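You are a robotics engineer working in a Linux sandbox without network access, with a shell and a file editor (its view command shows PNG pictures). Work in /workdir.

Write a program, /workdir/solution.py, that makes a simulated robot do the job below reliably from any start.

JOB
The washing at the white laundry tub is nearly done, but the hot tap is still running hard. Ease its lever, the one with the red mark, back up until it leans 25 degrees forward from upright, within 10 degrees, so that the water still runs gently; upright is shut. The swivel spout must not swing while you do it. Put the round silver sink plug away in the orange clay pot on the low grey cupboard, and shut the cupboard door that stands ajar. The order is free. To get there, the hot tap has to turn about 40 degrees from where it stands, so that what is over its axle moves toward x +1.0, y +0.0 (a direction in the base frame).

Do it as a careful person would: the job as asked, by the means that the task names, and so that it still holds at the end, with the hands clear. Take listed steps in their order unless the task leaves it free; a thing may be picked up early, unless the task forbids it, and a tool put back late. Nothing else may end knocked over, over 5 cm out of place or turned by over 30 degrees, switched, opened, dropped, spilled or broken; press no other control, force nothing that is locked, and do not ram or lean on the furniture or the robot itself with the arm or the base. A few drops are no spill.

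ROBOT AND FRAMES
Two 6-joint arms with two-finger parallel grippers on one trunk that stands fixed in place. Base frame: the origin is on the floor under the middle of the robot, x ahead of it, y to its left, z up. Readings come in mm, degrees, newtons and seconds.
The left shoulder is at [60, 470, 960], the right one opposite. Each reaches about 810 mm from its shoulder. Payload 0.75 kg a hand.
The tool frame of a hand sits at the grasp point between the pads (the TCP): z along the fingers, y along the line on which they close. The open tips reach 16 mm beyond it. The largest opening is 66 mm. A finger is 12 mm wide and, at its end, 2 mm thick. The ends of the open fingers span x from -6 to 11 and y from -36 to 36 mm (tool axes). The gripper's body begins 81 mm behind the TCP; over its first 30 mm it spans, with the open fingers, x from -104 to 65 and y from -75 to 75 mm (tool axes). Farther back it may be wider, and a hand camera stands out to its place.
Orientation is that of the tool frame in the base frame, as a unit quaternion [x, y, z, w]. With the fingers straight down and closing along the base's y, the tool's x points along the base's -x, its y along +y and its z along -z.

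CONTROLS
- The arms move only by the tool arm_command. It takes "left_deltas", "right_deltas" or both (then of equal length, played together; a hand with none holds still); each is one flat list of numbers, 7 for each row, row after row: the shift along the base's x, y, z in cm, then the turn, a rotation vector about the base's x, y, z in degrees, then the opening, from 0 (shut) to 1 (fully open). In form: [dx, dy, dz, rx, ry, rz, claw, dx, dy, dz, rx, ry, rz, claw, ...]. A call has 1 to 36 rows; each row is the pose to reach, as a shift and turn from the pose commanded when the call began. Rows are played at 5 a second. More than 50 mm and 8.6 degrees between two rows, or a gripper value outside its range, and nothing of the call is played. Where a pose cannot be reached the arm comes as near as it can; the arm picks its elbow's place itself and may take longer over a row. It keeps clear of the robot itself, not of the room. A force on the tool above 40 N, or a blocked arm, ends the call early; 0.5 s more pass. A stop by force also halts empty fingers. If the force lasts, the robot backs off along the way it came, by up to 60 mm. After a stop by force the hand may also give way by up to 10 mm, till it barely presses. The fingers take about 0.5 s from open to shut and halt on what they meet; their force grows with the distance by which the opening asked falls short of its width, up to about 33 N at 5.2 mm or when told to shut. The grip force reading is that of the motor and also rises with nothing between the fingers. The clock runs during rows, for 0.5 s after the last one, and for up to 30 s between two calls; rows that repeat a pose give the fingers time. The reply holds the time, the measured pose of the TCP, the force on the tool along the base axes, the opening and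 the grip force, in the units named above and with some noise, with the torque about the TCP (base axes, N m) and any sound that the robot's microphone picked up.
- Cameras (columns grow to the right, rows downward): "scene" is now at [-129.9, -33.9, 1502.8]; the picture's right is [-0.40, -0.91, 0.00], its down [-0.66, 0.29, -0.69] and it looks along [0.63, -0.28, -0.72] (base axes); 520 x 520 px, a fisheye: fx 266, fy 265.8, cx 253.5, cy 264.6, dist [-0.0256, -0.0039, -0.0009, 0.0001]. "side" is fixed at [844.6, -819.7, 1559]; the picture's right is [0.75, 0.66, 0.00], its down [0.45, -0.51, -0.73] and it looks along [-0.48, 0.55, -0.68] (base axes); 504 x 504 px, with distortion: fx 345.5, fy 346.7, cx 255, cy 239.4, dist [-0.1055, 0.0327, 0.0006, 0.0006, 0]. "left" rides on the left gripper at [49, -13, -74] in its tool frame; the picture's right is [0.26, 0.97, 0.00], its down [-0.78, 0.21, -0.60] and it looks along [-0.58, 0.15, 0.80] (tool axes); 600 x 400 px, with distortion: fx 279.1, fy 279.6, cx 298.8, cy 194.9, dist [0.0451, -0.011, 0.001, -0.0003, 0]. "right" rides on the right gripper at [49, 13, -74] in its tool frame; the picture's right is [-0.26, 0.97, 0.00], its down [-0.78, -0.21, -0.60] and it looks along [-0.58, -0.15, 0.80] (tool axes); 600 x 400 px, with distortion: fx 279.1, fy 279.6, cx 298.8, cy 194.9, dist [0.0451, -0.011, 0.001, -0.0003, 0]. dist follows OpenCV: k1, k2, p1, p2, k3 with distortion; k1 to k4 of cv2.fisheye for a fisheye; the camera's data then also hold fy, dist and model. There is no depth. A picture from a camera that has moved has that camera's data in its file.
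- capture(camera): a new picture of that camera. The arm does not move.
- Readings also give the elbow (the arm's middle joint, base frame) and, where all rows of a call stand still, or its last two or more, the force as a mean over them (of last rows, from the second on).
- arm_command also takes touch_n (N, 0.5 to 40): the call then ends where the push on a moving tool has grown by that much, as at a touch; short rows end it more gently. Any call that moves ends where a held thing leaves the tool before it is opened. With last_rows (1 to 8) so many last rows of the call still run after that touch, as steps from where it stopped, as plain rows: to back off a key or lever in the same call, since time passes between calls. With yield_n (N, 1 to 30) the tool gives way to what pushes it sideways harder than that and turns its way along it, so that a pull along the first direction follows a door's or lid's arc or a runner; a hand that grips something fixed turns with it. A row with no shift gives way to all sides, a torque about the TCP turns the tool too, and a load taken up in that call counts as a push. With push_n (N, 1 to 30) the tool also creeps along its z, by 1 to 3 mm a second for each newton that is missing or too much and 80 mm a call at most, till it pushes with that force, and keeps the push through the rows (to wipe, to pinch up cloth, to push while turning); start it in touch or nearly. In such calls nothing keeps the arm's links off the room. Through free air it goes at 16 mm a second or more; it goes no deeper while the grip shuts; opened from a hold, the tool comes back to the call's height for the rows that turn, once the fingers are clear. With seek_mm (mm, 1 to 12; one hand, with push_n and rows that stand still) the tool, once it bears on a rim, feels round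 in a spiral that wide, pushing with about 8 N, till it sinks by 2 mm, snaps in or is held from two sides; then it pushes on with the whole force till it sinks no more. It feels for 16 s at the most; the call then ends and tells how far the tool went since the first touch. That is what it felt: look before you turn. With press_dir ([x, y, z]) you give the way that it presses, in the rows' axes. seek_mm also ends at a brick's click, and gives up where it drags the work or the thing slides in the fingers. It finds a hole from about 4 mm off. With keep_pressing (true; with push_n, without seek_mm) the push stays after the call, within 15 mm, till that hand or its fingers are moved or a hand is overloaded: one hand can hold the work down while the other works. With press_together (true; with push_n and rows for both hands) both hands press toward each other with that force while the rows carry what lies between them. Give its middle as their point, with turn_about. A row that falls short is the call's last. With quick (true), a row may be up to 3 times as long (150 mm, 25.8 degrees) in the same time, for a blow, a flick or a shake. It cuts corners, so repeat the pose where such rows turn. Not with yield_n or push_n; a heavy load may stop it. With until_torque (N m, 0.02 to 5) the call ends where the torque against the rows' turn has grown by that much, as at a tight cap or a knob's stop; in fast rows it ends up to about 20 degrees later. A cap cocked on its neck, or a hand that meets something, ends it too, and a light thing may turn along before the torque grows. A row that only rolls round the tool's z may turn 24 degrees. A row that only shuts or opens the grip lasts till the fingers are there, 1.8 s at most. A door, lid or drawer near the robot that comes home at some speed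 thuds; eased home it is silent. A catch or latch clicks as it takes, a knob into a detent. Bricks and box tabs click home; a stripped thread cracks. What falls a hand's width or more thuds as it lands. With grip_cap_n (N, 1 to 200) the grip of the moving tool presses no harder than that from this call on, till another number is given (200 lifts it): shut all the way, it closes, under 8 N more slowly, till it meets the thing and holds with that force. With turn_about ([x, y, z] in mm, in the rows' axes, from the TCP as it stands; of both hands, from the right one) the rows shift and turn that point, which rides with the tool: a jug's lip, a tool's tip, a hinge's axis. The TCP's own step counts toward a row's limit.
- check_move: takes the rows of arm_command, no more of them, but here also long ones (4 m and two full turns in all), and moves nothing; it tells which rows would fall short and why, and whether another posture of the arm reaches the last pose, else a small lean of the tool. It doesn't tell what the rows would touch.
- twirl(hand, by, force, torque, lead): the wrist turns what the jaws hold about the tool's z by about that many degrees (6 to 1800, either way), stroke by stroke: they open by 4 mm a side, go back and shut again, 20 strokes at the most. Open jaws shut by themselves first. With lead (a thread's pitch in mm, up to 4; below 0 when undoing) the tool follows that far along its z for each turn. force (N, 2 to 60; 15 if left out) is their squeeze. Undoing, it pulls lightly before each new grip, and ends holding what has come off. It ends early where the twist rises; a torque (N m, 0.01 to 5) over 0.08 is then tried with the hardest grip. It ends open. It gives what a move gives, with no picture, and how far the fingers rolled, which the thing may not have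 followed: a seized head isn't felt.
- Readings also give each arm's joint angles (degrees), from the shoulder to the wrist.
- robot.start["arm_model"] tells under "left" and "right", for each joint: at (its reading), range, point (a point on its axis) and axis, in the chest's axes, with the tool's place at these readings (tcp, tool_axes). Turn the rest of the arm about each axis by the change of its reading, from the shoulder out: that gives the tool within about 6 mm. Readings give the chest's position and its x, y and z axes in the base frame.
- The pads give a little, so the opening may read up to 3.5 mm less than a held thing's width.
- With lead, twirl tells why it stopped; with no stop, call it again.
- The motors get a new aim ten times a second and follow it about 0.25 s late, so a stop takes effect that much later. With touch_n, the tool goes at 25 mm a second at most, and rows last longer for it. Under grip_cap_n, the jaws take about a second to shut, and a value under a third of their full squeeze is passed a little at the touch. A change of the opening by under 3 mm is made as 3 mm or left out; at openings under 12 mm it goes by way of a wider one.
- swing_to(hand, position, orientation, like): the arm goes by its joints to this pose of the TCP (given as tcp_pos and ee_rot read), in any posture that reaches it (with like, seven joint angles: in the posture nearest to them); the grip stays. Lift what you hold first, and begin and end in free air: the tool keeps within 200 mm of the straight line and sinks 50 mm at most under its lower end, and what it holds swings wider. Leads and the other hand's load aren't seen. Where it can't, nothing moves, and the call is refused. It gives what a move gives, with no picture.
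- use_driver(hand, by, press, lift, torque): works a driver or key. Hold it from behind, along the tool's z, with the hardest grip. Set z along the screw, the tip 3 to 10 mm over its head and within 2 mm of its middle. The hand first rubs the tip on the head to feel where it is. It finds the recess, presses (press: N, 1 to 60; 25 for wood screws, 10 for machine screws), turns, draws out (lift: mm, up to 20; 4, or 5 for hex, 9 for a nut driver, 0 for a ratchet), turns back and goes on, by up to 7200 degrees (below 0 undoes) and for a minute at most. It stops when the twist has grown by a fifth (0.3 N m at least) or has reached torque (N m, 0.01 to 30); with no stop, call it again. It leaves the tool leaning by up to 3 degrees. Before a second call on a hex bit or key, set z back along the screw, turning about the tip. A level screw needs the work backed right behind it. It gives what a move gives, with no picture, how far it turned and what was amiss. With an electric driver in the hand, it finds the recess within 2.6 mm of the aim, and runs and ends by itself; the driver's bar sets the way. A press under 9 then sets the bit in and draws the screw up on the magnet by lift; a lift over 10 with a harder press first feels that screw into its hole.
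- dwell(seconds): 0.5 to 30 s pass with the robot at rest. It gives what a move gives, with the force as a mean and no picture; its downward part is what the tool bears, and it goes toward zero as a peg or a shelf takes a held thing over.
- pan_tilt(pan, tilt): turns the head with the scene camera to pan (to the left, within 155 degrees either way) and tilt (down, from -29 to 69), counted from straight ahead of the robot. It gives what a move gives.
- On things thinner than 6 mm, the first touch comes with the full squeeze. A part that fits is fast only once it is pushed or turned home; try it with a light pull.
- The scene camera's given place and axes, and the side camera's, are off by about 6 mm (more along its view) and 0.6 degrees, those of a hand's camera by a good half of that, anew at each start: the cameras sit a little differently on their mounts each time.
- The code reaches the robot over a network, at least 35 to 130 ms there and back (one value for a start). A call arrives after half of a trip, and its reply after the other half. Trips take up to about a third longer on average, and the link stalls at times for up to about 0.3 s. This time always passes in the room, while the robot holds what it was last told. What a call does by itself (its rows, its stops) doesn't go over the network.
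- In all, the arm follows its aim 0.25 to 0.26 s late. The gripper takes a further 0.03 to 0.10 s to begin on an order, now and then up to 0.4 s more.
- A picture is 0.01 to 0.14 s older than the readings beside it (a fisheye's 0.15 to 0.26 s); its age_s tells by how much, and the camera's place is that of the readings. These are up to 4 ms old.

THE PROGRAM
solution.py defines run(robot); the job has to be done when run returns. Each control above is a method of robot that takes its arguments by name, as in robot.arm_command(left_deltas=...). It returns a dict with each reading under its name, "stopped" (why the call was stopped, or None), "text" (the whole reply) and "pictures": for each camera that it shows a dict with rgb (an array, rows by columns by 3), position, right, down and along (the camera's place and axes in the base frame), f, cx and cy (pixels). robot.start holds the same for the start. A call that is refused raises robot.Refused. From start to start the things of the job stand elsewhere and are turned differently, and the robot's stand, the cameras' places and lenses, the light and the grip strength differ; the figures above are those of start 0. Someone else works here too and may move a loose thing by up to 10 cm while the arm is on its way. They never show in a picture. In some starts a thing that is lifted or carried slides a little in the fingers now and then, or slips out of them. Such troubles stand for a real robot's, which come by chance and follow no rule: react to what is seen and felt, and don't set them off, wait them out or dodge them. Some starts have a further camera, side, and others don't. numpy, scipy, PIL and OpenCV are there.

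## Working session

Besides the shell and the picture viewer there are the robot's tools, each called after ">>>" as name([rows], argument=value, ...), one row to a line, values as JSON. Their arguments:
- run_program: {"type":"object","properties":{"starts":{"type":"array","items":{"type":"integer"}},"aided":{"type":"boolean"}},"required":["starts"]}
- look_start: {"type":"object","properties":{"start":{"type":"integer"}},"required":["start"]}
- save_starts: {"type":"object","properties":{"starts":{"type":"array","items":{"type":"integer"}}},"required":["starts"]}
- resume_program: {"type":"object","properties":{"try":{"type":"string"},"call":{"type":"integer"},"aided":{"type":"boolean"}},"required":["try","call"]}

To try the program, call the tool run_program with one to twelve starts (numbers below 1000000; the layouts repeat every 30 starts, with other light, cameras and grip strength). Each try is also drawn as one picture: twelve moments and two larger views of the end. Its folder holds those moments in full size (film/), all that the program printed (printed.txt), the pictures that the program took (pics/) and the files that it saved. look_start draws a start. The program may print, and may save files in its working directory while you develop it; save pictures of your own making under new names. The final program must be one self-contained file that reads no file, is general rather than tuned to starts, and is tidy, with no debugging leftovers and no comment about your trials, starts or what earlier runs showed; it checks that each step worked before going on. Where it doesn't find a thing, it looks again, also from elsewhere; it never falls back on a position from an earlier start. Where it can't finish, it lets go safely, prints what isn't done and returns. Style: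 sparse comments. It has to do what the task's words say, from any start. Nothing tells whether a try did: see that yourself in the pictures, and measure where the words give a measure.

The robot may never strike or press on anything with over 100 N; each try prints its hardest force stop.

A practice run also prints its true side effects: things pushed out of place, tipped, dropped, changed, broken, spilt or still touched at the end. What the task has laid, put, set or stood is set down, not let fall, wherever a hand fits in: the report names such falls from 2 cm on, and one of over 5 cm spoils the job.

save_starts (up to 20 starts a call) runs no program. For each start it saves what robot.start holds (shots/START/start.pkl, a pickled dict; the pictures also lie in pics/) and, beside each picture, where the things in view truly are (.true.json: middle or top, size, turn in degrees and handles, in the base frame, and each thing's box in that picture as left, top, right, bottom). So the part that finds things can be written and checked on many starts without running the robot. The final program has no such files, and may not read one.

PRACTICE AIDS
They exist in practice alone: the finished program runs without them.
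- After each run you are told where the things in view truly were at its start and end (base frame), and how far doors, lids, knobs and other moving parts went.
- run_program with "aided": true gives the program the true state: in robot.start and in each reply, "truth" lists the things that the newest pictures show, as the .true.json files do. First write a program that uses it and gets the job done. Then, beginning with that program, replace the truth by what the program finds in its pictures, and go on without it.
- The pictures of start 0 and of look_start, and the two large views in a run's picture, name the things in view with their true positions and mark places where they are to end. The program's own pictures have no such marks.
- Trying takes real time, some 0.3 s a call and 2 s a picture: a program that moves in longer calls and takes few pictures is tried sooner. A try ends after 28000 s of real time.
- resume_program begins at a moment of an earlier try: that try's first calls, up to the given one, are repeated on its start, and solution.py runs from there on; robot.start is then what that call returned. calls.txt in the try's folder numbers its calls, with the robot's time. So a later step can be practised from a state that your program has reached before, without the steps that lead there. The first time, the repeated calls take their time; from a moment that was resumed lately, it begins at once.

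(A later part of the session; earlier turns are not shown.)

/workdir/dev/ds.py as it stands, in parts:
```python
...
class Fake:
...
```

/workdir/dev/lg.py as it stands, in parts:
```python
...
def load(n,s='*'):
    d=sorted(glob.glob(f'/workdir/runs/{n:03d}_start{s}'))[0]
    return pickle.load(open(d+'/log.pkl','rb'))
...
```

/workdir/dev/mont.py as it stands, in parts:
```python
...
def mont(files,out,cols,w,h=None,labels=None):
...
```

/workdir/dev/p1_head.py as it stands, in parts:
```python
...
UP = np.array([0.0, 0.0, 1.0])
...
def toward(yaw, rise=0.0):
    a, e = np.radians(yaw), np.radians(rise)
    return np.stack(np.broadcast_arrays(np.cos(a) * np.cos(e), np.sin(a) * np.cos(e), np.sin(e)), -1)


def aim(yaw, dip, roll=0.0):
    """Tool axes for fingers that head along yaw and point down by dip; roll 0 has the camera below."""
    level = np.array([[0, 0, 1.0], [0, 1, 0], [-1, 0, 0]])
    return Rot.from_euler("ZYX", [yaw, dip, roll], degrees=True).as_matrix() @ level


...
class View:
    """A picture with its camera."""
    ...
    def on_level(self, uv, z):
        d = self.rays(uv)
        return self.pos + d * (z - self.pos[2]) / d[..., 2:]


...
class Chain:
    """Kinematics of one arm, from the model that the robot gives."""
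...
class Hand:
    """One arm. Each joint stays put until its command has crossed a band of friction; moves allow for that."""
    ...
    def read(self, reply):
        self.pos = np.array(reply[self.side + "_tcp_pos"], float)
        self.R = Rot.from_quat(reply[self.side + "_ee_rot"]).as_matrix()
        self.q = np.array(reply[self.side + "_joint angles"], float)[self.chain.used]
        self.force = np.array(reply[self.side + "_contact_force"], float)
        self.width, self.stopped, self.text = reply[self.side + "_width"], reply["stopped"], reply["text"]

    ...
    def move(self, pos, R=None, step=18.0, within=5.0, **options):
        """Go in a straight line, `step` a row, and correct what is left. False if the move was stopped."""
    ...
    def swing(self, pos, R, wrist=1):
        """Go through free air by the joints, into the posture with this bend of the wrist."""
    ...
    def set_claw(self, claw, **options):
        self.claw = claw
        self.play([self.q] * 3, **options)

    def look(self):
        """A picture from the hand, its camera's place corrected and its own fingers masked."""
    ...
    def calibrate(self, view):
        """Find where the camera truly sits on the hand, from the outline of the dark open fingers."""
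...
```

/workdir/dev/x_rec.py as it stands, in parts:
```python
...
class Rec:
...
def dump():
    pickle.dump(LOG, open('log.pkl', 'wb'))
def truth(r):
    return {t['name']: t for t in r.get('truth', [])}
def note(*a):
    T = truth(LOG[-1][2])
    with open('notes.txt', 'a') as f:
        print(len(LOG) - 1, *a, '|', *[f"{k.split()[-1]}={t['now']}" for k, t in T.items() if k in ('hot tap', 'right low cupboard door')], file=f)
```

```bash
cd /workdir; cat dev/p3_tapsee.py; cat dev/p5_tap.py; cat dev/x_rec.py dev/x6.py dev/ds.py dev/caps.py
```

```text
# ---------------------------------------------------------------- seeing the tap

# The tap's tubes (two ends and a radius) and its black ring, measured from the red mark on the hot lever's axle.
TAP_TUBES = [((0, -72.5, 36), (0, -72.5, 110), 12), ((0, -72.5, 110), (0, -72.5, 190), 12),
             ((0, -72.5, -38), (0, -72.5, 20), 22.5), ((0, -20, 0), (0, -50, 0), 13), ((0, -96, 0), (0, -130, 0), 13),
             ((0, -137, 16), (0, -147.5, 82), 7)]
TAP_RING = 13 * toward(180, np.linspace(-60, 60, 13)) + [0, -31.5, 0]
LEVER_RADIUS = 7.0


def on_lever(lean, radius):
    """A point of the hot lever, which splays outward a little, when it leans toward the robot by this angle."""
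    return radius * toward(180, 90 - np.asarray(lean, float)) + [0, 0.157 * radius - 10.5, 0]


def red_spots(view):
    """Pixels of small, strongly red patches, the reddest first."""
    r, g, b = np.moveaxis(blur(view.rgb, 0.7), -1, 0)
    red = np.clip((r - np.maximum(g, b) - np.abs(g - b)) / (r + 30) - 0.15, 0, 1) * view.clear
    spot = blur(red, 1.5) - 1.5 * blur(red, 12)
    peaks = np.argwhere((spot == cv2.dilate(spot, np.ones((21, 21)))) & (spot > 0.03))
    rows, columns = np.indices(red.shape)
    for v, u in sorted(peaks, key=lambda p: -spot[tuple(p)])[:4]:
        weight = red**2 * (np.hypot(rows - v, columns - u) < 18)
        yield np.array([np.sum(weight * columns), np.sum(weight * rows)]) / weight.sum()


def streak_field(view):
    """How clearly, and which way, the picture is streaked at each pixel. Chrome tubes are streaked lengthwise."""
    shade = np.sqrt(blur(view.rgb, 0.7) + 10)
    gx, gy = (cv2.Sobel(shade, cv2.CV_32F, *d) / 8 for d in ((1, 0), (0, 1)))
    xx, yy, xy = (blur(p.mean(2), 1.3) for p in (gx * gx, gy * gy, gx * gy))
    return np.dstack([xx - yy, 2 * xy]) * (view.clear / (xx + yy + 0.01))[..., None]


def tube_score(view, field, start, end, radius):
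    """How well tubes between these ends (one for each guess) match the streaks: inside them, and not beside."""
    side = unit(np.cross(end - start, start - view.pos))
    pixel = np.linalg.norm((start + end) / 2 - view.pos, axis=-1, keepdims=True) / view.focal[0]
    offsets = np.hstack([(radius - pixel) * np.linspace(-1, 1, 5), (radius + 4.5 * pixel) * [-1, 1]])
    along = start[:, None] + (end - start)[:, None] * np.linspace(0, 1, 9)[:, None]
    uv = view.project(along[:, :, None] + side[:, None, None] * offsets[:, None, :, None])
    u, v = np.moveaxis(unit(np.gradient(uv, axis=1) + 1e-9), -1, 0)
    match = np.clip(np.sum(sample(field, uv) * np.stack([v * v - u * u, -2 * u * v], -1), -1), 0, 1) ** 3
    return match.mean(1) @ [0.25, 0.17, 0.16, 0.17, 0.25, -0.25, -0.25]


class Tap:
    """The tap as one picture shows it: its red mark and its axes in the frame of the hand's readings."""

    def __init__(self, view, spot, near, far, lean=None):
        self.view, self.field = view, streak_field(view)
        ray, shade = view.rays(spot), np.log(blur(view.rgb.max(2), 0.8) + 20)
        tubes = TAP_TUBES + ([] if lean is None else 2 * [(on_lever(lean, 20), on_lever(lean, 76), LEVER_RADIUS)])

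        def poses(guesses):
            return view.pos + ray * np.exp(guesses[:, :1]), turn(guesses[:, 1:])

        def score(guesses):
            mark, axes = poses(guesses)
            streaks = sum(tube_score(view, self.field, mark + axes @ a, mark + axes @ b, r) for a, b, r in tubes)
            left, ring, right = (sample(shade, view.project(mark[:, None] + (TAP_RING + [0, y, 0]) @ axes.swapaxes(1, 2)))
                                 for y in (3, 0, -3))
            dark = np.tanh(np.minimum(left, right) - ring).mean(1)
            return (streaks + 2 * dark) / 6 - np.sum(guesses[:, 1:] ** 2, 1) / 2500

        best, self.fit = climb(score, [np.log(near * far) / 2, 0, 0, 0], [np.log(far / near) / 2, 10, 7, 7], first=4000)
        (self.mark,), (self.axes,) = poses(best[None])

    def lever(self, lean, radius):
        return self.mark + on_lever(lean, radius) @ self.axes.T

    def lean(self):
        """The hot lever's angle from upright, and how well it shows."""
        angles = np.arange(-10, 95, 0.5)
        fits = tube_score(self.view, self.field, self.lever(angles, 20), self.lever(angles, 80), LEVER_RADIUS)
        fits = np.convolve(fits, np.ones(5) / 5, "same")
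        return angles[fits.argmax()], fits.max()


# ---------------------------------------------------------------- the tap

LEAN_WANTED = 25.0
GRIP_RADIUS, GRIP_YAW = 63.0, -11.0
PINCH = np.array([2.5, 0, 6.0])


def see_tap(hand, expected=None, lean=None):
    """The tap in a new picture from the hand, or None."""
    view = hand.look()
    spots, near, far = list(red_spots(view)), 200, 800
    if expected is not None:
        distance = np.linalg.norm(expected - view.pos)
        spots = [s for s in spots if np.linalg.norm(view.pos + view.rays(s) * distance - expected) < 60]
        near, far = 0.8 * distance, 1.25 * distance
    taps = [Tap(view, spot, near, far, lean) for spot in spots]
    note('see_tap', [(round(t.fit, 2), str(t.mark), str(turn_between(np.eye(3), t.axes)), str(np.round(t.lean(), 2))) for t in taps])  #DEV
    return max((tap for tap in taps if tap.fit > 0.25), key=lambda tap: tap.fit, default=None)


def search_tap(hand):
    for offset, yaw in (((340, 240, 70), -15), ((340, 300, 110), -28), ((340, 80, 110), -15), ((320, 250, 70), 15)):
        hand.swing(hand.chain.shoulder + offset, aim(yaw, 30), wrist=-1)
        tap = see_tap(hand)
        if tap:
            return tap
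    raise Failed("the tap with the red mark is not to be seen")


def read_lean(hand, tap):
    """Look at the lever from the side of its mark: the tap as seen from there, and the lever's lean."""
    for bearing, rise, distance in ((32, 10, 290), (26, 16, 270), (36, 14, 330)):
        R = aim(2 - bearing, 13 + rise)
        hand.move(tap.mark + distance * toward(180 - bearing, rise) - R @ hand.lens, R, step=25, within=12)
        seen = see_tap(hand, tap.mark)
        if seen:
            tap, (lean, fit) = seen, seen.lean()
            if fit > 0.2:
                return tap, lean
    raise Failed("the hot lever's angle cannot be seen")


def turn_lever(hand, tap, lean):
    """Pinch the lever, carry it along its arc to the wanted lean, let go and draw back."""
    back = -toward(GRIP_YAW)
    for gap in (110, 40):
        R = tap.axes @ aim(GRIP_YAW, 7)
        hand.move(tap.lever(lean, GRIP_RADIUS) + gap * back - 5 * UP - R @ PINCH, R)
        tap = see_tap(hand, tap.mark, lean) or tap

    def pitched(done):
        # The wrist rises as the lever does: a shoulder that slid forward would add its friction to the force reading.
        return tap.axes @ aim(GRIP_YAW, 18 * done**2 - 14)

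    def bearing():
        arm = hand.pos + hand.R @ PINCH - tap.mark
        return np.degrees(np.arctan2(-arm[0], arm[2]))

    hand.move(tap.lever(lean, GRIP_RADIUS) - pitched(0) @ PINCH, pitched(0), step=8, within=3)
    hand.set_claw(0.0, grip_cap_n=25)
    note('grip', hand.width, hand.pos, hand.q, hand.force); hand.look()  #DEV
    offset, now = lean - bearing(), lean
    for _ in range(8):
        if abs(LEAN_WANTED - now) < 2 or hand.width < 6:
            break
        goal = now + np.clip(LEAN_WANTED - now, -10, 10)
        R = pitched((goal - lean) / (LEAN_WANTED - lean))
        shift = on_lever(goal, GRIP_RADIUS) - on_lever(now, GRIP_RADIUS)
        hand.move(hand.pos + shift + (hand.R - R) @ PINCH, R, step=3, within=np.inf)
        now = bearing() + offset
        note('turn', round(now, 1), hand.pos + hand.R @ PINCH - tap.lever(now, GRIP_RADIUS), hand.width, hand.force, hand.q, hand.stopped or '')  #DEV
    hand.set_claw(1.0)
    hand.move(hand.pos + 90 * back, within=12)
    return tap


def ease_tap(hand):
    tap, lean = read_lean(hand, search_tap(hand))
    for _ in range(4):
        tap, lean = read_lean(hand, turn_lever(hand, tap, lean))
        if abs(lean - LEAN_WANTED) < 5:
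            return
    raise Failed(f"the hot lever leans by {lean:.0f} degrees")



import pickle
np.set_printoptions(linewidth=200, precision=1, suppress=True, legacy='1.25')
LOG = []
class Rec:
    def __init__(self, robot):
        self._r = robot; self.start = robot.start; self.Refused = robot.Refused; self.tag = ''
        LOG.append(('start', {}, robot.start, ''))
    def __getattr__(self, name):
        f = getattr(self._r, name)
        def g(**kw):
            r = f(**kw); LOG.append((name, kw, r, self.tag)); return r
        return g
def dump():
    pickle.dump(LOG, open('log.pkl', 'wb'))
def truth(r):
    return {t['name']: t for t in r.get('truth', [])}
def note(*a):
    T = truth(LOG[-1][2])
    with open('notes.txt', 'a') as f:
        print(len(LOG) - 1, *a, '|', *[f"{k.split()[-1]}={t['now']}" for k, t in T.items() if k in ('hot tap', 'right low cupboard door')], file=f)
def run(robot):
    robot = Rec(robot)
    try:
        hand = Hand(robot, 'right')
        note('cal', hand.calibrate(hand.look()), hand.lens_error)
        ease_tap(hand)
    finally:
        dump()
import pickle,json,time,sys,glob
from lg import load,snaps,mont
for f in ('p1_head','p2_plugsee','p3_tapsee'): exec(open('/workdir/dev/'+f+'.py').read())
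np.set_printoptions(linewidth=200,precision=1,suppress=True,legacy='1.25')
class Fake:
    def __init__(s,d): s.start=d;s.now=d
    def capture(s,camera): return s.now
def views(n,s,side):
    L=load(n,s);F=Fake(L[0][2]);h=Hand(F,side);h.calibrate(h.look());out=[]
    for i,(nm,kw,r,_) in enumerate(L):
        if side+'_tcp_pos' in r: h.read(r)
        if nm=='capture' and kw['camera']==side:
            F.now=r;v=h.look();v.i=i;v.handR=h.R;v.tcp=h.pos;v.width=h.width;v.truth={t['name']:t for t in r.get('truth',[])};out.append(v)
    return out
def runs(n): return [int(d.split('start')[1]) for d in sorted(glob.glob(f'/workdir/runs/{n:03d}_start*'))]
import sys
from lg import *
n,s=int(sys.argv[1]),sys.argv[2]; cols,w=int(sys.argv[3]),int(sys.argv[4])
L=load(n,s)
C=[(i,np.ascontiguousarray(list(r['pictures'].values())[0]['rgb'][...,::-1])) for i,(nm,k,r,_) in enumerate(L) if nm=='capture']
if len(sys.argv)>5: C=eval('C['+sys.argv[5]+']') if ':' in sys.argv[5] else [c for c in C if str(c[0]) in sys.argv[5:]]
mont([c[1] for c in C],'/workdir/dev/m1.png',cols,w,labels=[c[0] for c in C])
```

View /workdir/start0/pics/000_scene.png

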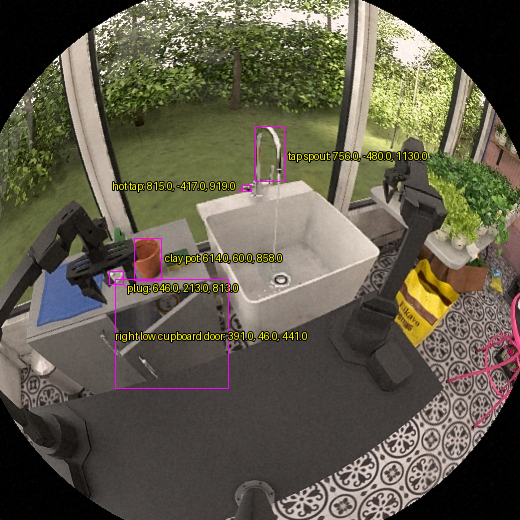

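View /workdir/start0/pics/000_left.png

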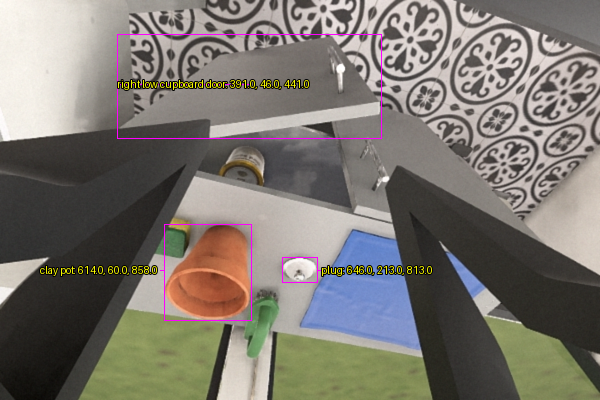

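View /workdir/start0/pics/000_side.png

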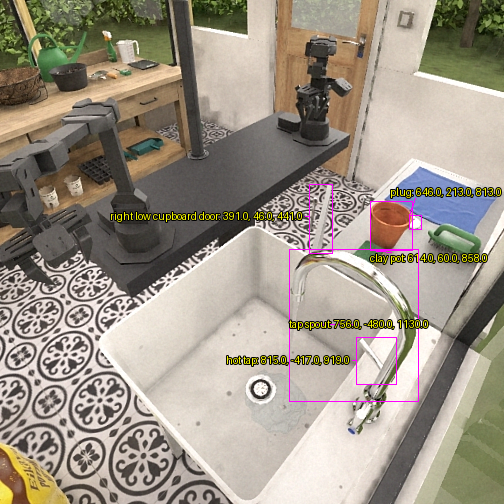

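```bash
cd /workdir; cat dev/lg.py dev/mont.py; python3 - <<'E'
import json,glob
for s in range(20):
    T={}
    for f in sorted(glob.glob(f'shots/{s}/pics/*.true.json')):
        d=json.load(open(f))
        d=d if isinstance(d,list) else d.get('things',d)
        for t in d: T[t['name']]=t
    if s==0:
        for k,t in T.items(): print(t)
    d=T.get('right low cupboard door')
    print(s,[k for k in T if 'door' in k], {k:d[k] for k in d if k not in ('name','box')} if d else None)
E
```

```text
import sys,glob,pickle,cv2,numpy as np
sys.path.insert(0,'/workdir/dev')
from base import *
from mont import mont
def load(n,s='*'):
    d=sorted(glob.glob(f'/workdir/runs/{n:03d}_start{s}'))[0]
    return pickle.load(open(d+'/log.pkl','rb'))
def snaps(n):
    out={};last=None
    for tag,r in load(n):
        if 'left_tcp_pos' in r: last=r
        if tag.startswith('snap'):
            for c,p in r['pictures'].items():
                p=dict(p);p['state']=last;p['cam']=c;p['truth']=r.get('truth')
                out[tag[5:]]=p
    return out
if __name__=='__main__':
    S=snaps(int(sys.argv[1])); cols,w=int(sys.argv[2]),int(sys.argv[3]); tags=sys.argv[4:] or list(S)
    mont([np.ascontiguousarray(S[t]['rgb'][...,::-1]) for t in tags],'/workdir/dev/m1.png',cols,w,labels=tags)
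import sys,cv2,numpy as np
def mont(files,out,cols,w,h=None,labels=None):
    ims=[]
    for i,f in enumerate(files):
        im=cv2.imread(f) if isinstance(f,str) else f
        if im is None: im=np.zeros((10,10,3),np.uint8)
        hh=h or int(w*im.shape[0]/im.shape[1])
        im=cv2.resize(im,(w,hh),interpolation=cv2.INTER_AREA if w<im.shape[1] else cv2.INTER_CUBIC)
        if labels: cv2.putText(im,str(labels[i]),(5,18),0,0.6,(0,255,255),2)
        ims.append(im)
    H=max(i.shape[0] for i in ims)
    ims=[np.pad(i,((0,H-i.shape[0]),(0,0),(0,0))) for i in ims]
    while len(ims)%cols: ims.append(np.zeros_like(ims[0]))
    cv2.imwrite(out,np.vstack([np.hstack(ims[i:i+cols]) for i in range(0,len(ims),cols)]))
if __name__=='__main__':
    out,cols,w=sys.argv[1],int(sys.argv[2]),int(sys.argv[3])
    fs=sys.argv[4:]
    mont(fs,out,cols,w,labels=[ '/'.join(f.replace('/pics','').split('/')[-2:])[:-4] for f in fs])
{'name': 'hot tap', 'centre': [815.0, -417.0, 919.0], 'handles': [[775.0, -408.0, 938.0]], 'moves': 'turns', 'axis': [0.0, -1.0, 0.0], 'pivot': [834.0, -439.0, 910.0], 'now': 65.0, 'shut_open': [0.0, 85.0], 'box': [356, 337, 396, 384]}
{'name': 'plug', 'centre': [646.0, 213.0, 813.0], 'size': [68.0, 68.0, 27.0], 'yaw': -54.0, 'tilt': 0, 'foot_top_z': [800.0, 827.0], 'handles': [[646.0, 213.0, 822.0]], 'box': [409, 215, 421, 229]}
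{'name': 'clay pot', 'centre': [614.0, 60.0, 858.0], 'size': [124.0, 124.0, 116.0], 'yaw': 180.0, 'tilt': 0, 'foot_top_z': [800.0, 915.0], 'box': [370, 201, 412, 250]}
{'name': 'right low cupboard door', 'centre': [391.0, 46.0, 441.0], 'handles': [[284.0, 164.0, 670.0]], 'moves': 'turns', 'axis': [0.0, 0.0, 1.0], 'pivot': [467.0, -139.0, 440.0], 'now': 25.0, 'shut_open': [0.0, 108.0], 'box': [309, 184, 332, 253]}
{'name': 'tap spout', 'centre': [756.0, -480.0, 1130.0], 'handles': [[644.0, -480.0, 1093.0]], 'moves': 'turns', 'axis': [0.0, 0.0, 1.0], 'pivot': [834.0, -480.0, 950.0], 'now': 0.0, 'shut_open': [0.0, 60.0], 'box': [289, 249, 418, 401]}
0 ['right low cupboard door'] {'centre': [391.0, 46.0, 441.0], 'handles': [[284.0, 164.0, 670.0]], 'moves': 'turns', 'axis': [0.0, 0.0, 1.0], 'pivot': [467.0, -139.0, 440.0], 'now': 25.0, 'shut_open': [0.0, 108.0]}
1 ['right low cupboard door'] {'centre': [391.0, -4.0, 441.0], 'handles': [[284.0, 114.0, 670.0]], 'moves': 'turns', 'axis': [0.0, 0.0, 1.0], 'pivot': [467.0, -189.0, 440.0], 'now': 25.0, 'shut_open': [0.0, 108.0]}
2 ['right low cupboard door'] {'centre': [391.0, 46.0, 441.0], 'handles': [[284.0, 164.0, 670.0]], 'moves': 'turns', 'axis': [0.0, 0.0, 1.0], 'pivot': [467.0, -139.0, 440.0], 'now': 25.0, 'shut_open': [0.0, 108.0]}
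3 ['right low cupboard door'] {'centre': [391.0, 46.0, 441.0], 'handles': [[284.0, 164.0, 670.0]], 'moves': 'turns', 'axis': [0.0, 0.0, 1.0], 'pivot': [467.0, -138.0, 440.0], 'now': 25.0, 'shut_open': [0.0, 108.0]}
4 ['right low cupboard door'] {'centre': [391.0, 46.0, 441.0], 'handles': [[284.0, 164.0, 670.0]], 'moves': 'turns', 'axis': [0.0, 0.0, 1.0], 'pivot': [467.0, -139.0, 440.0], 'now': 25.0, 'shut_open': [0.0, 108.0]}
5 ['right low cupboard door'] {'centre': [391.0, -4.0, 441.0], 'handles': [[284.0, 114.0, 670.0]], 'moves': 'turns', 'axis': [0.0, 0.0, 1.0], 'pivot': [467.0, -189.0, 440.0], 'now': 25.0, 'shut_open': [0.0, 108.0]}
6 ['right low cupboard door'] {'centre': [391.0, 46.0, 441.0], 'handles': [[284.0, 164.0, 670.0]], 'moves': 'turns', 'axis': [0.0, 0.0, 1.0], 'pivot': [467.0, -138.0, 440.0], 'now': 25.0, 'shut_open': [0.0, 108.0]}
7 ['right low cupboard door'] {'centre': [391.0, 46.0, 441.0], 'handles': [[284.0, 164.0, 670.0]], 'moves': 'turns', 'axis': [0.0, 0.0, 1.0], 'pivot': [467.0, -139.0, 440.0], 'now': 25.0, 'shut_open': [0.0, 108.0]}
8 ['right low cupboard door'] {'centre': [391.0, 46.0, 441.0], 'handles': [[284.0, 164.0, 670.0]], 'moves': 'turns', 'axis': [0.0, 0.0, 1.0], 'pivot': [467.0, -139.0, 440.0], 'now': 25.0, 'shut_open': [0.0, 108.0]}
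9 ['right low cupboard door'] {'centre': [391.0, 46.0, 441.0], 'handles': [[284.0, 164.0, 670.0]], 'moves': 'turns', 'axis': [0.0, 0.0, 1.0], 'pivot': [467.0, -139.0, 440.0], 'now': 25.0, 'shut_open': [0.0, 108.0]}
10 ['right low cupboard door'] {'centre': [391.0, 46.0, 441.0], 'handles': [[284.0, 164.0, 670.0]], 'moves': 'turns', 'axis': [0.0, 0.0, 1.0], 'pivot': [467.0, -139.0, 440.0], 'now': 25.0, 'shut_open': [0.0, 108.0]}
11 ['right low cupboard door'] {'centre': [391.0, 96.0, 441.0], 'handles': [[284.0, 214.0, 670.0]], 'moves': 'turns', 'axis': [0.0, 0.0, 1.0], 'pivot': [467.0, -89.0, 440.0], 'now': 25.0, 'shut_open': [0.0, 108.0]}
12 ['right low cupboard door'] {'centre': [391.0, -4.0, 441.0], 'handles': [[284.0, 114.0, 670.0]], 'moves': 'turns', 'axis': [0.0, 0.0, 1.0], 'pivot': [467.0, -189.0, 440.0], 'now': 25.0, 'shut_open': [0.0, 108.0]}
13 ['right low cupboard door'] {'centre': [391.0, 46.0, 441.0], 'handles': [[284.0, 164.0, 670.0]], 'moves': 'turns', 'axis': [0.0, 0.0, 1.0], 'pivot': [467.0, -138.0, 440.0], 'now': 25.0, 'shut_open': [0.0, 108.0]}
14 ['right low cupboard door'] {'centre': [391.0, 46.0, 441.0], 'handles': [[284.0, 164.0, 670.0]], 'moves': 'turns', 'axis': [0.0, 0.0, 1.0], 'pivot': [467.0, -139.0, 440.0], 'now': 25.0, 'shut_open': [0.0, 108.0]}
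15 ['right low cupboard door'] {'centre': [391.0, 46.0, 441.0], 'handles': [[284.0, 164.0, 670.0]], 'moves': 'turns', 'axis': [0.0, 0.0, 1.0], 'pivot': [467.0, -138.0, 440.0], 'now': 25.0, 'shut_open': [0.0, 108.0]}
16 ['right low cupboard door'] {'centre': [391.0, 46.0, 441.0], 'handles': [[284.0, 164.0, 670.0]], 'moves': 'turns', 'axis': [0.0, 0.0, 1.0], 'pivot': [467.0, -138.0, 440.0], 'now': 25.0, 'shut_open': [0.0, 108.0]}
17 ['right low cupboard door'] {'centre': [391.0, 46.0, 441.0], 'handles': [[284.0, 164.0, 670.0]], 'moves': 'turns', 'axis': [0.0, 0.0, 1.0], 'pivot': [467.0, -138.0, 440.0], 'now': 25.0, 'shut_open': [0.0, 108.0]}
18 ['right low cupboard door'] {'centre': [391.0, 46.0, 441.0], 'handles': [[284.0, 164.0, 670.0]], 'moves': 'turns', 'axis': [0.0, 0.0, 1.0], 'pivot': [467.0, -138.0, 440.0], 'now': 25.0, 'shut_open': [0.0, 108.0]}
19 ['right low cupboard door'] {'centre': [391.0, 96.0, 441.0], 'handles': [[284.0, 214.0, 670.0]], 'moves': 'turns', 'axis': [0.0, 0.0, 1.0], 'pivot': [467.0, -89.0, 440.0], 'now': 25.0, 'shut_open': [0.0, 108.0]}
```

```bash
cd /workdir/dev; cat > d1.py <<'E'
exec(open('ds.py').read())
ims=[];lab=[]
for s in range(20):
    d=pickle.load(open(f'/workdir/shots/{s}/start.pkl','rb'))
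    F=Fake(d);h=Hand(F,'left');h.calibrate(h.look());v=h.look()
    ims.append(np.ascontiguousarray(v.rgb.astype(np.uint8)[...,::-1]));lab.append(f'{s} {h.pos.round()}')
mont(ims,'m1.png',4,480,labels=lab)
E
python3 d1.py
```

```text
(no output)
```

View /workdir/dev/m1.png

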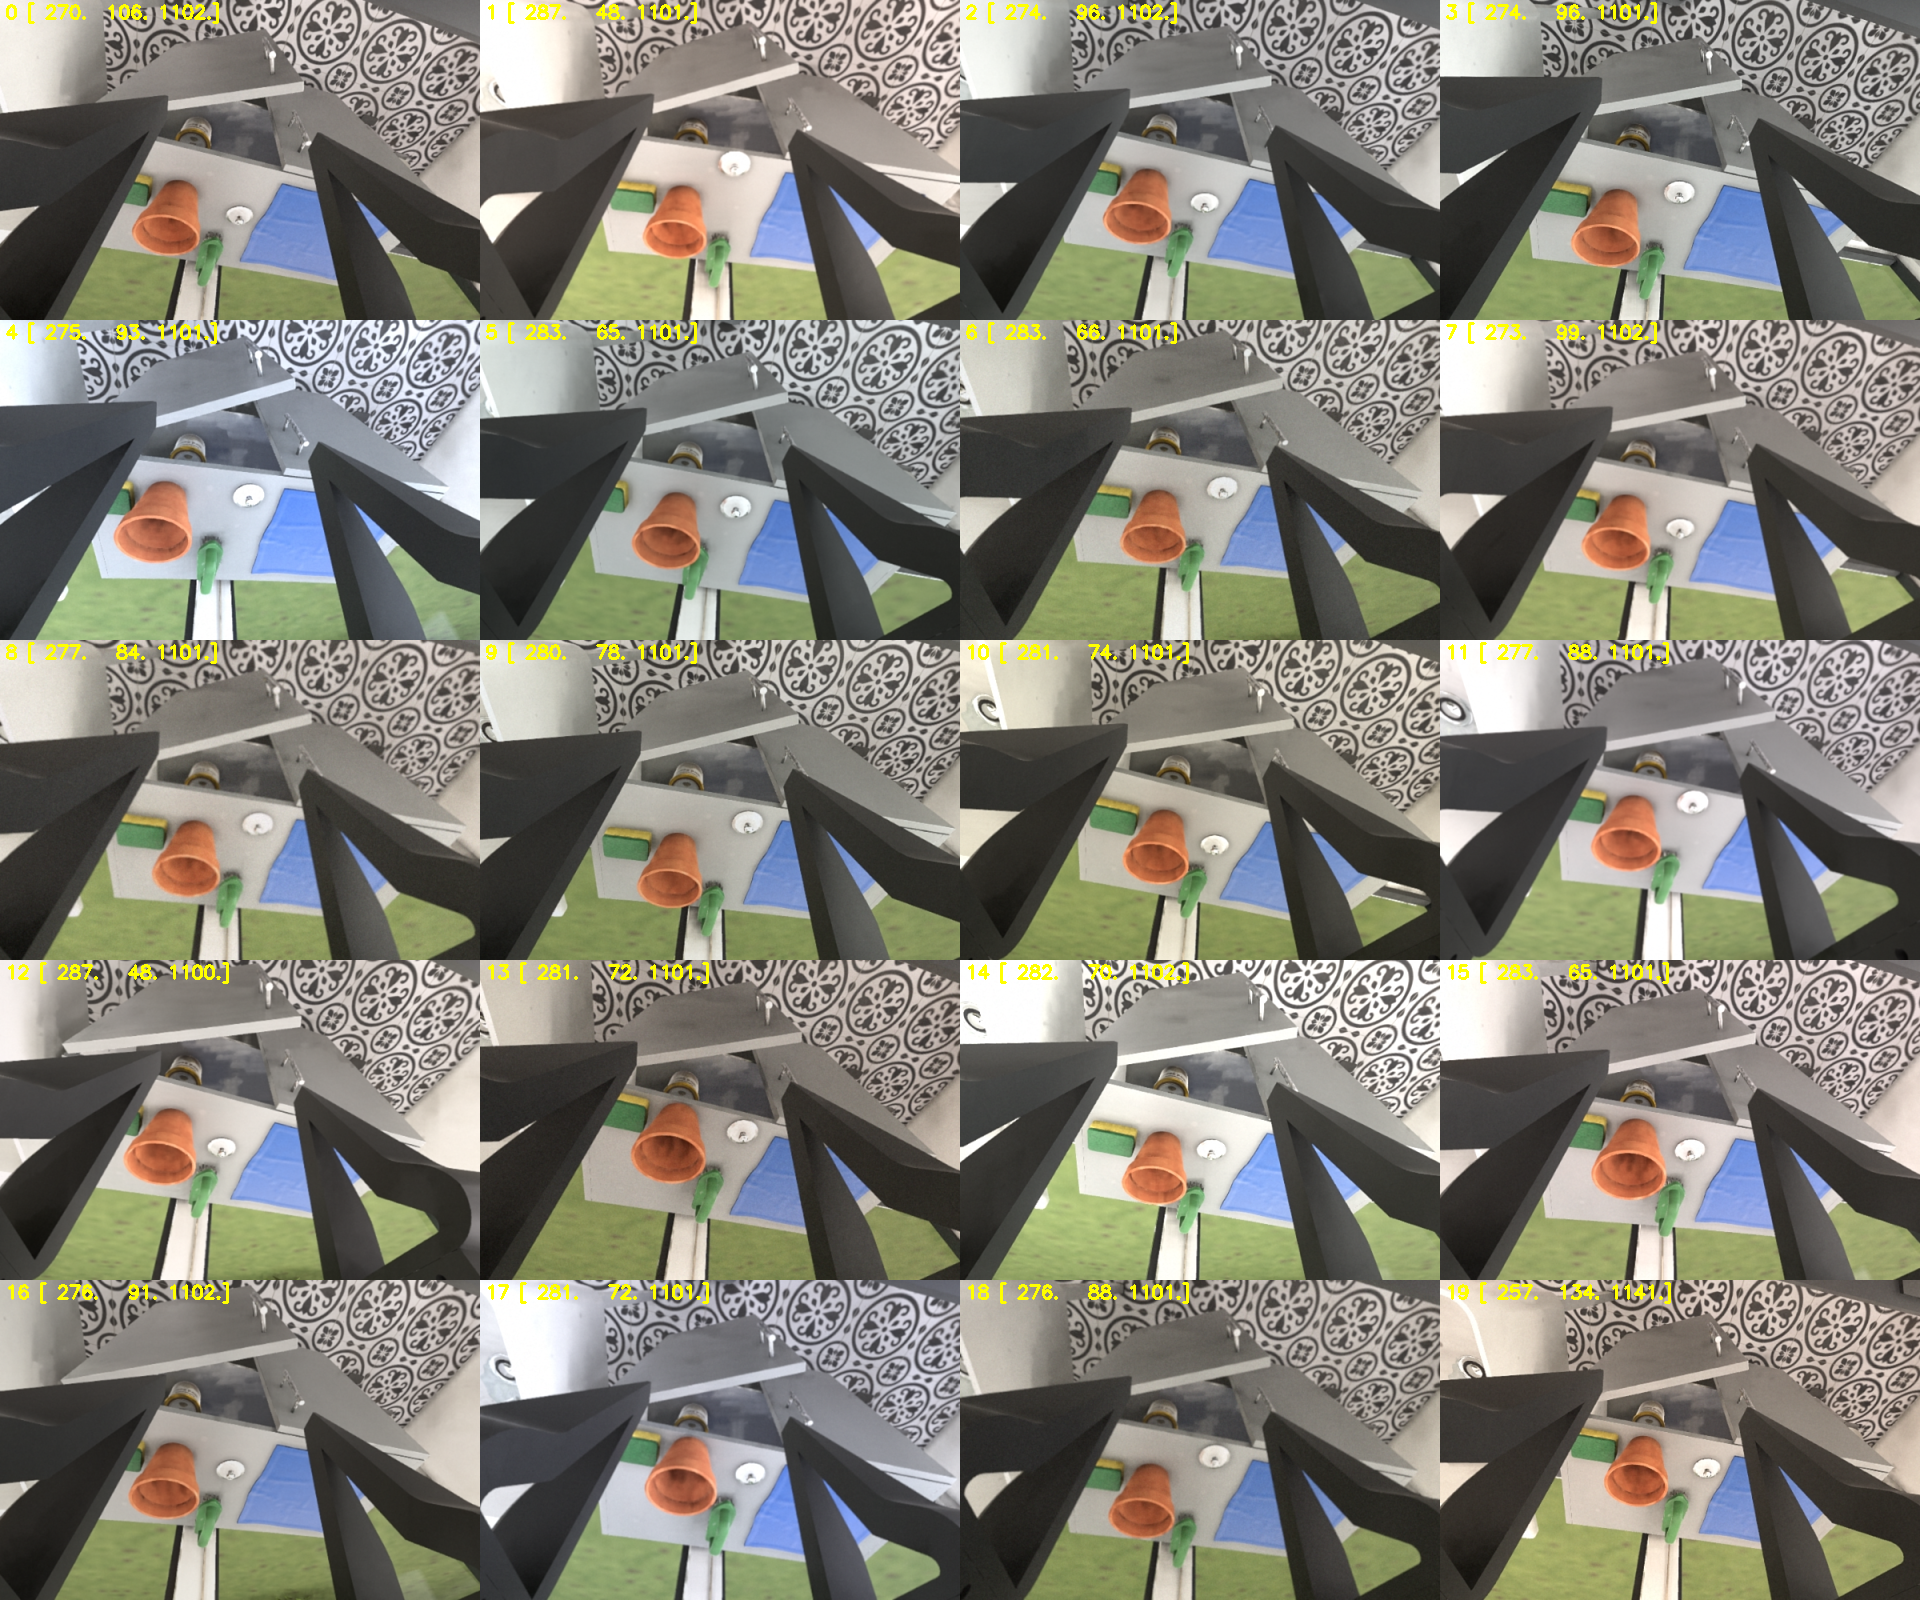

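```bash
cd /workdir/dev; cat > d2.py <<'E'
exec(open('ds.py').read())
d=pickle.load(open('/workdir/shots/0/start.pkl','rb'))
c=Chain(d,'left');print(c.points,c.limits,c.span,c.hand_length)
side=View(d['pictures']['side']);sc=View(d['pictures']['scene'])
for z in (800,820,840,860):
    print(z,'side',side.on_level(np.array([[349,133.],[128,279],[100,254]]),z).round().tolist(),'scene',sc.on_level(np.array([[40,409.],[130,386],[300,335]]),z).round().tolist())
a=cv2.resize(side.rgb[60:320,60:400,::-1].astype(np.uint8),None,fx=2.6,fy=2.6,interpolation=cv2.INTER_CUBIC)
b=cv2.resize(sc.rgb[200:460,0:340,::-1].astype(np.uint8),None,fx=2.6,fy=2.6,interpolation=cv2.INTER_CUBIC)
cv2.imwrite('m1.png',np.hstack([a,b]))
E
python3 d2.py
```

```text
[[  60.3  469.9  912. ]
 [  60.3  469.9  960. ]
 [ 124.7  358.2 1237.3]
 [ 222.4  188.9 1280. ]
 [ 271.1  104.3 1301.3]
 [ 270.4  105.3 1196.6]] [[-175.  175.]
 [-104.   70.]
 [   2.  178.]
 [-175.  175.]
 [-105.  126.]
 [-175.  175.]] 605.7852282872 199.7132694661224
800 side [[143.0, 672.0, 800.0], [139.0, -581.0, 800.0], [-16.0, -584.0, 800.0]] scene [[174.0, 578.0, 800.0], [186.0, 213.0, 800.0], [159.0, -314.0, 800.0]]
820 side [[161.0, 633.0, 820.0], [158.0, -587.0, 820.0], [6.0, -590.0, 820.0]] scene [[166.0, 561.0, 820.0], [177.0, 206.0, 820.0], [151.0, -306.0, 820.0]]
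840 side [[180.0, 594.0, 840.0], [177.0, -594.0, 840.0], [29.0, -596.0, 840.0]] scene [[157.0, 544.0, 840.0], [168.0, 199.0, 840.0], [143.0, -298.0, 840.0]]
860 side [[198.0, 554.0, 860.0], [195.0, -600.0, 860.0], [52.0, -602.0, 860.0]] scene [[148.0, 526.0, 860.0], [159.0, 192.0, 860.0], [135.0, -290.0, 860.0]]
```

View /workdir/dev/m1.png

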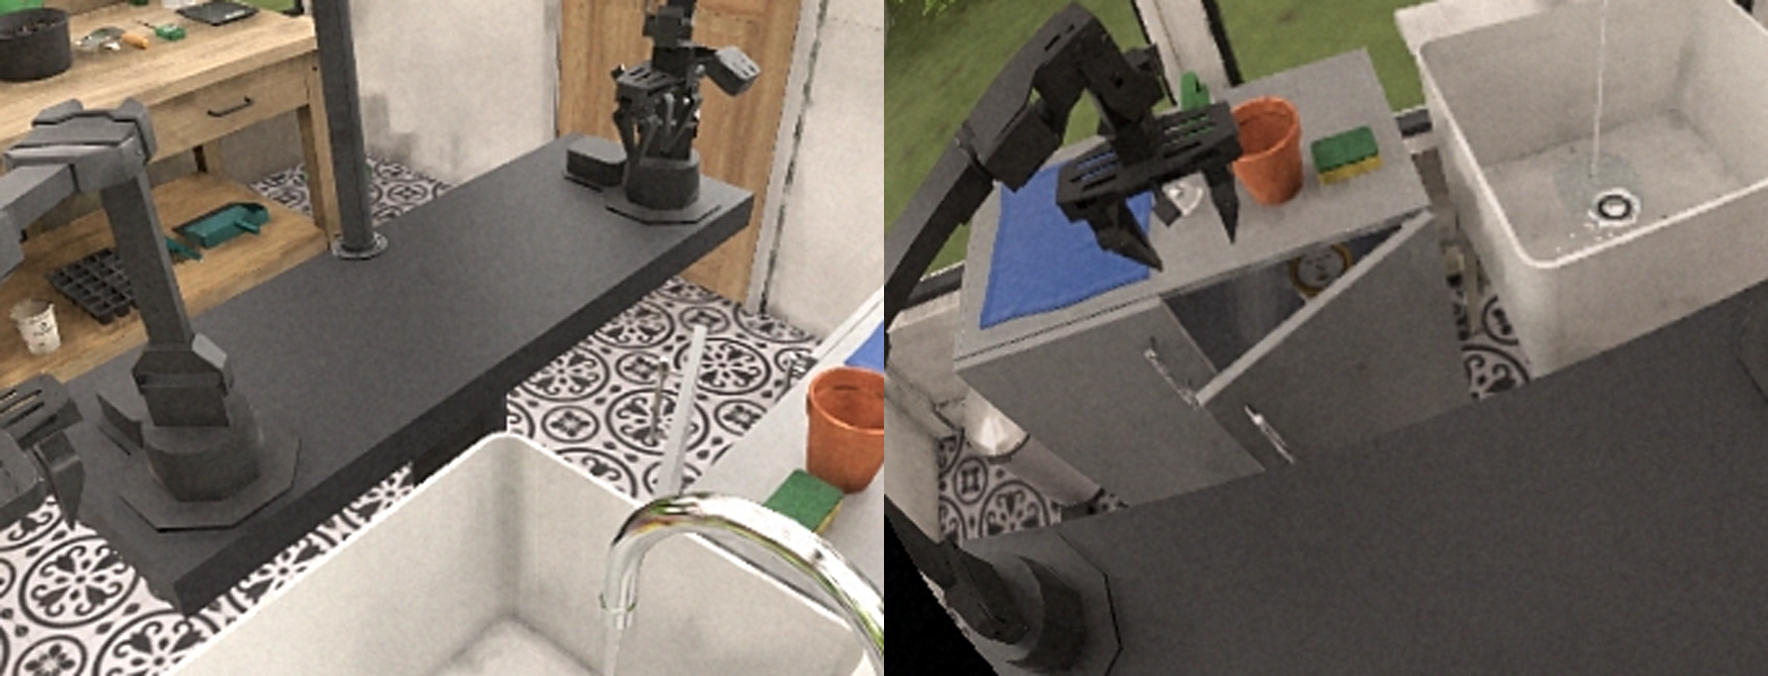

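```bash
cd /workdir/dev; cat > x7.py <<'E'
def run(robot):
    robot = Rec(robot)
    try:
        hand = Hand(robot, 'left')
        note('cal', hand.calibrate(hand.look()), hand.lens_error)
        home, homeR = hand.pos, hand.R
        hinge = np.array(truth(robot.start)['right low cupboard door']['pivot']); hinge[2] = 780
        hand.set_claw(0.0)
        hand.look()
        tip = np.array([8.5, 0, 16.0])
        def pose(angle, out, up=-30):
            k = np.clip(angle / 25, 0, 1)
            R = aim(-12 - 33 * k, 58 + 27 * k, 180)
            p = hinge + 305 * toward(90 + angle) - (18 + out) * toward(angle) + up * UP
            return p - R @ tip, R
        p, R = pose(25, 30, 200)
        hand.swing(p + [40, 0, 0], aim(-20, 58, 180)); hand.look(); note('hover', hand.pos, hand.q)
        hand.move(*pose(25, 30, 80)); hand.look(); note('hover2', hand.pos, hand.q, hand.force)
        hand.move(*pose(25, 30)); hand.look(); note('down', hand.pos - pose(25, 30)[0], hand.q, hand.force, hand.stopped)
        for a in (25, 20, 15, 10, 6):
            hand.move(*pose(a, 0), step=8, within=np.inf); hand.look(); note('push', a, hand.pos - pose(a, 0)[0], hand.q, hand.force, hand.stopped)
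        for a in (3, 1.5, 0, -1.5, -3):
            hand.move(*pose(a + 3, 10, 170)); hand.look(); note('above')
            hand.move(*pose(a + 6, 10)); note('down', hand.force, hand.stopped)
            hand.move(*pose(a, 0), step=4, within=np.inf); t = hand.text; hand.look(); note('push', a, hand.pos - pose(a, 0)[0], hand.q, hand.force, hand.stopped, t[t.find('sound'):][:80] if 'sound' in t else '')
            hand.move(*pose(a + 3, 10))
        hand.move(*pose(0, 20, 170)); hand.look(); note('above')
        hand.set_claw(1.0); hand.look()
        hand.swing(home, homeR); hand.look()
    finally:
        dump()
E
cat p1_head.py x_rec.py x7.py > ../solution.py
```

```text
(no output)
```

>>> run_program(starts=[0,11], aided=true)

```text
start 0: the program ran to its end; ended at 80 s after 55 calls; force stops 0; side effects: none; picture: runs/010_start0/film.png
truly, at the start (base frame, mm): hot tap middle [815.0, -417.0, 919.0], turned to 65.0 degrees (shut 0.0, open 85.0); plug middle [646.0, 213.0, 813.0], turned -54.0 degrees; clay pot middle [614.0, 60.0, 858.0], turned 180.0 degrees; right low cupboard door middle [391.0, 46.0, 441.0], turned to 25.0 degrees (shut 0.0, open 108.0); tap spout middle [756.0, -480.0, 1130.0], turned to 0.0 degrees (shut 0.0, open 60.0)
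truly, at the end (base frame, mm): hot tap middle [815.0, -417.0, 919.0], turned to 65.0 degrees (shut 0.0, open 85.0); plug middle [646.0, 213.0, 813.0], turned -54.0 degrees; clay pot middle [614.0, 60.0, 858.0], turned 180.0 degrees; right low cupboard door middle [476.0, 61.0, 441.0], turned to 0.0 degrees (shut 0.0, open 108.0); tap spout middle [756.0, -480.0, 1130.0], turned to 0.0 degrees (shut 0.0, open 60.0)
truly, parts that move: hot tap turns from 0 (shut) to 85 (open) degrees: 65 at the start, 65 to 65 on the way, 65 at the end; right low cupboard door turns from 0 (shut) to 108 (open) degrees: 25 at the start, 0 to 25 on the way, 0 at the end; tap spout turns from 0 (shut) to 60 (open) degrees: 0 at the start, 0 to 0 on the way, 0 at the end; left low cupboard door turns from 0 (shut) to 108 (open) degrees: 0 at the start, 0 to 0 on the way, 0 at the end

start 11: the program crashed; ended at 10 s after 9 calls; force stops 0; side effects: none; picture: runs/010_start11/film.png
truly, at the start (base frame, mm): hot tap middle [815.0, -366.0, 919.0], turned to 65.0 degrees (shut 0.0, open 85.0); plug middle [520.0, 193.0, 813.0], turned 167.0 degrees; clay pot middle [570.0, 74.0, 858.0], turned -180.0 degrees; right low cupboard door middle [391.0, 96.0, 441.0], turned to 25.0 degrees (shut 0.0, open 108.0); tap spout middle [756.0, -430.0, 1130.0], turned to 0.0 degrees (shut 0.0, open 60.0); sponge middle [570.0, -36.0, 816.0]
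truly, at the end (base frame, mm): hot tap middle [815.0, -366.0, 919.0], turned to 65.0 degrees (shut 0.0, open 85.0); plug middle [520.0, 193.0, 813.0], turned 167.0 degrees; clay pot middle [570.0, 74.0, 858.0], turned -180.0 degrees; right low cupboard door middle [391.0, 96.0, 441.0], turned to 25.0 degrees (shut 0.0, open 108.0); tap spout middle [756.0, -430.0, 1130.0], turned to 0.0 degrees (shut 0.0, open 60.0); sponge middle [570.0, -36.0, 816.0]; lid middle [640.0, 100.0, 555.0], turned -90.0 degrees
truly, parts that move: hot tap turns from 0 (shut) to 85 (open) degrees: 65 at the start, 65 to 65 on the way, 65 at the end; right low cupboard door turns from 0 (shut) to 108 (open) degrees: 25 at the start, 25 to 25 on the way, 25 at the end; tap spout turns from 0 (shut) to 60 (open) degrees: 0 at the start, 0 to 0 on the way, 0 at the end
Traceback (most recent call last):
  File "solution.py", line 335, in run
    hand.move(*pose(a, 0), step=8, within=np.inf); hand.look(); note('push', a, hand.pos - pose(a, 0)[0], hand.q, hand.force, hand.stopped)
    ~~~~~~~~~^^^^^^^^^^^^^^^^^^^^^^^^^^^^^^^^^^^^
  File "solution.py", line 237, in move
    raise Failed(f"the {self.side} hand cannot reach {np.round(pos).tolist()}")
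<run_path>.Failed: the left hand cannot reach [315.0, 187.0, 765.0]
```

```bash
cd /workdir/dev; cat ../runs/010_start0/notes.txt ../runs/010_start11/notes.txt; python3 - <<'E'
from lg import *
L=load(10,0)
for i,(nm,kw,r,_) in enumerate(L):
    t=r.get('text','')
    import re
    m=[l for l in t.split('\n') if re.search('sound|click|thud|heard',l)]
    if m: print(i,m,[k for k in r if 'sound' in k])
print(L[7][2]['text'])
E
python3 caps.py 10 0 5 400
```

```text
1 cal True [ 0.1 -1.5  2.1] | tap=65.0 door=25.0
5 hover [327.6 124.9 980.1] [  61.4    3.4  106.8  -27.    50.4 -124.5] | tap=65.0 door=25.0
7 hover2 [288.8 123.3 877.4] [  57.1   16.   105.3   -1.4   53.3 -167.2] [-8.1 10.5 -0.4] | tap=65.0 door=25.0
9 down [ 0.8 -0.4  0.5] [  57.1   29.7  109.3   -1.9   35.9 -166.8] [ 1.  -2.3  5.3] None | tap=65.0 door=25.0
11 push 25 [-1.3  0.4 -0.7] [  53.1   30.5  108.    -1.3   36.9 -170.8] [-8.4  9.2  3.5] None | tap=65.0 door=24.5
13 push 20 [ 1.1 -1.   0.9] [  50.2   29.3  111.1   -4.5   29.3 -164.8] [  7.4 -10.8  -7.1] None | tap=65.0 door=20.0
15 push 15 [-0.6  1.7  0.2] [  48.1   28.9  113.8  -11.7   22.5 -153. ] [ 5.4 -8.8 -6.4] None | tap=65.0 door=16.2
17 push 10 [-1.2  0.5 -1.3] [  46.6   29.9  114.3  -24.    17.5 -137.1] [ 1.2 -2.1  5.9] None | tap=65.0 door=12.6
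19 push 6 [ 1.2 -0.1 -0.6] [  46.1   31.3  113.6  -44.2   16.1 -112.8] [-7.2  6.7  6.9] None | tap=65.0 door=9.5
21 above | tap=65.0 door=9.5
22 down [-5.5  6.9  7.2] None | tap=65.0 door=9.5
24 push 3 [ 1.3 -1.2  1.6] [ 45.9  32.4 112.6 -56.7  16.5 -97.6] [-6.5  7.4  6.3] None  | tap=65.0 door=0.0
27 above | tap=65.0 door=0.0
28 down [-5.4  6.7  7. ] None | tap=65.0 door=0.0
30 push 1.5 [-0.5 -0.1  0.2] [ 45.8  33.1 112.2 -62.5  17.4 -90.3] [-7.2  6.7  7. ] None  | tap=65.0 door=0.0
33 above | tap=65.0 door=0.0
34 down [-4.5  6.3  5.7] None | tap=65.0 door=0.0
36 push 0 [ 0.9 -1.3 -1.1] [ 45.9  34.4 110.8 -67.4  18.6 -84.4] [-7.1  6.2  8.3] None  | tap=65.0 door=0.0
39 above | tap=65.0 door=0.0
40 down [-5.9  6.8  7.1] None | tap=65.0 door=0.0
42 push -1.5 [ 0.9 -0.2 -0.7] [ 44.9  34.8 109.9 -66.4  18.1 -86. ] [-6.9  7.4  6.1] None  | tap=65.0 door=0.0
45 above | tap=65.0 door=0.0
46 down [-4.4  2.6  5.7] None | tap=65.0 door=0.0
48 push -3 [ 1.6 -0.6  0.8] [ 44.   35.3 108.3 -63.8  18.1 -89.5] [-7.6  6.4  6. ] None  | tap=65.0 door=0.0
51 above | tap=65.0 door=0.0
1 cal True [ 1.   1.5 -4.8] | tap=65.0 door=25.0
5 hover [327.1 173.1 983.2] [  57.2   -4.4  115.6  -25.8   47.4 -128.5] | tap=65.0 door=25.0
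7 hover2 [287.7 173.7 877.6] [  52.7    9.4  115.1   -0.7   50.2 -172.3] [-8.7  9.3 -0.8] | tap=65.0 door=25.0
9 down [ 0.2 -0.6  0.1] [  52.9   24.9  119.2   -1.8   30.8 -171.1] [ 3.5 -1.9  6.2] None | tap=65.0 door=25.0
23 ['heard: click'] []
taken
```

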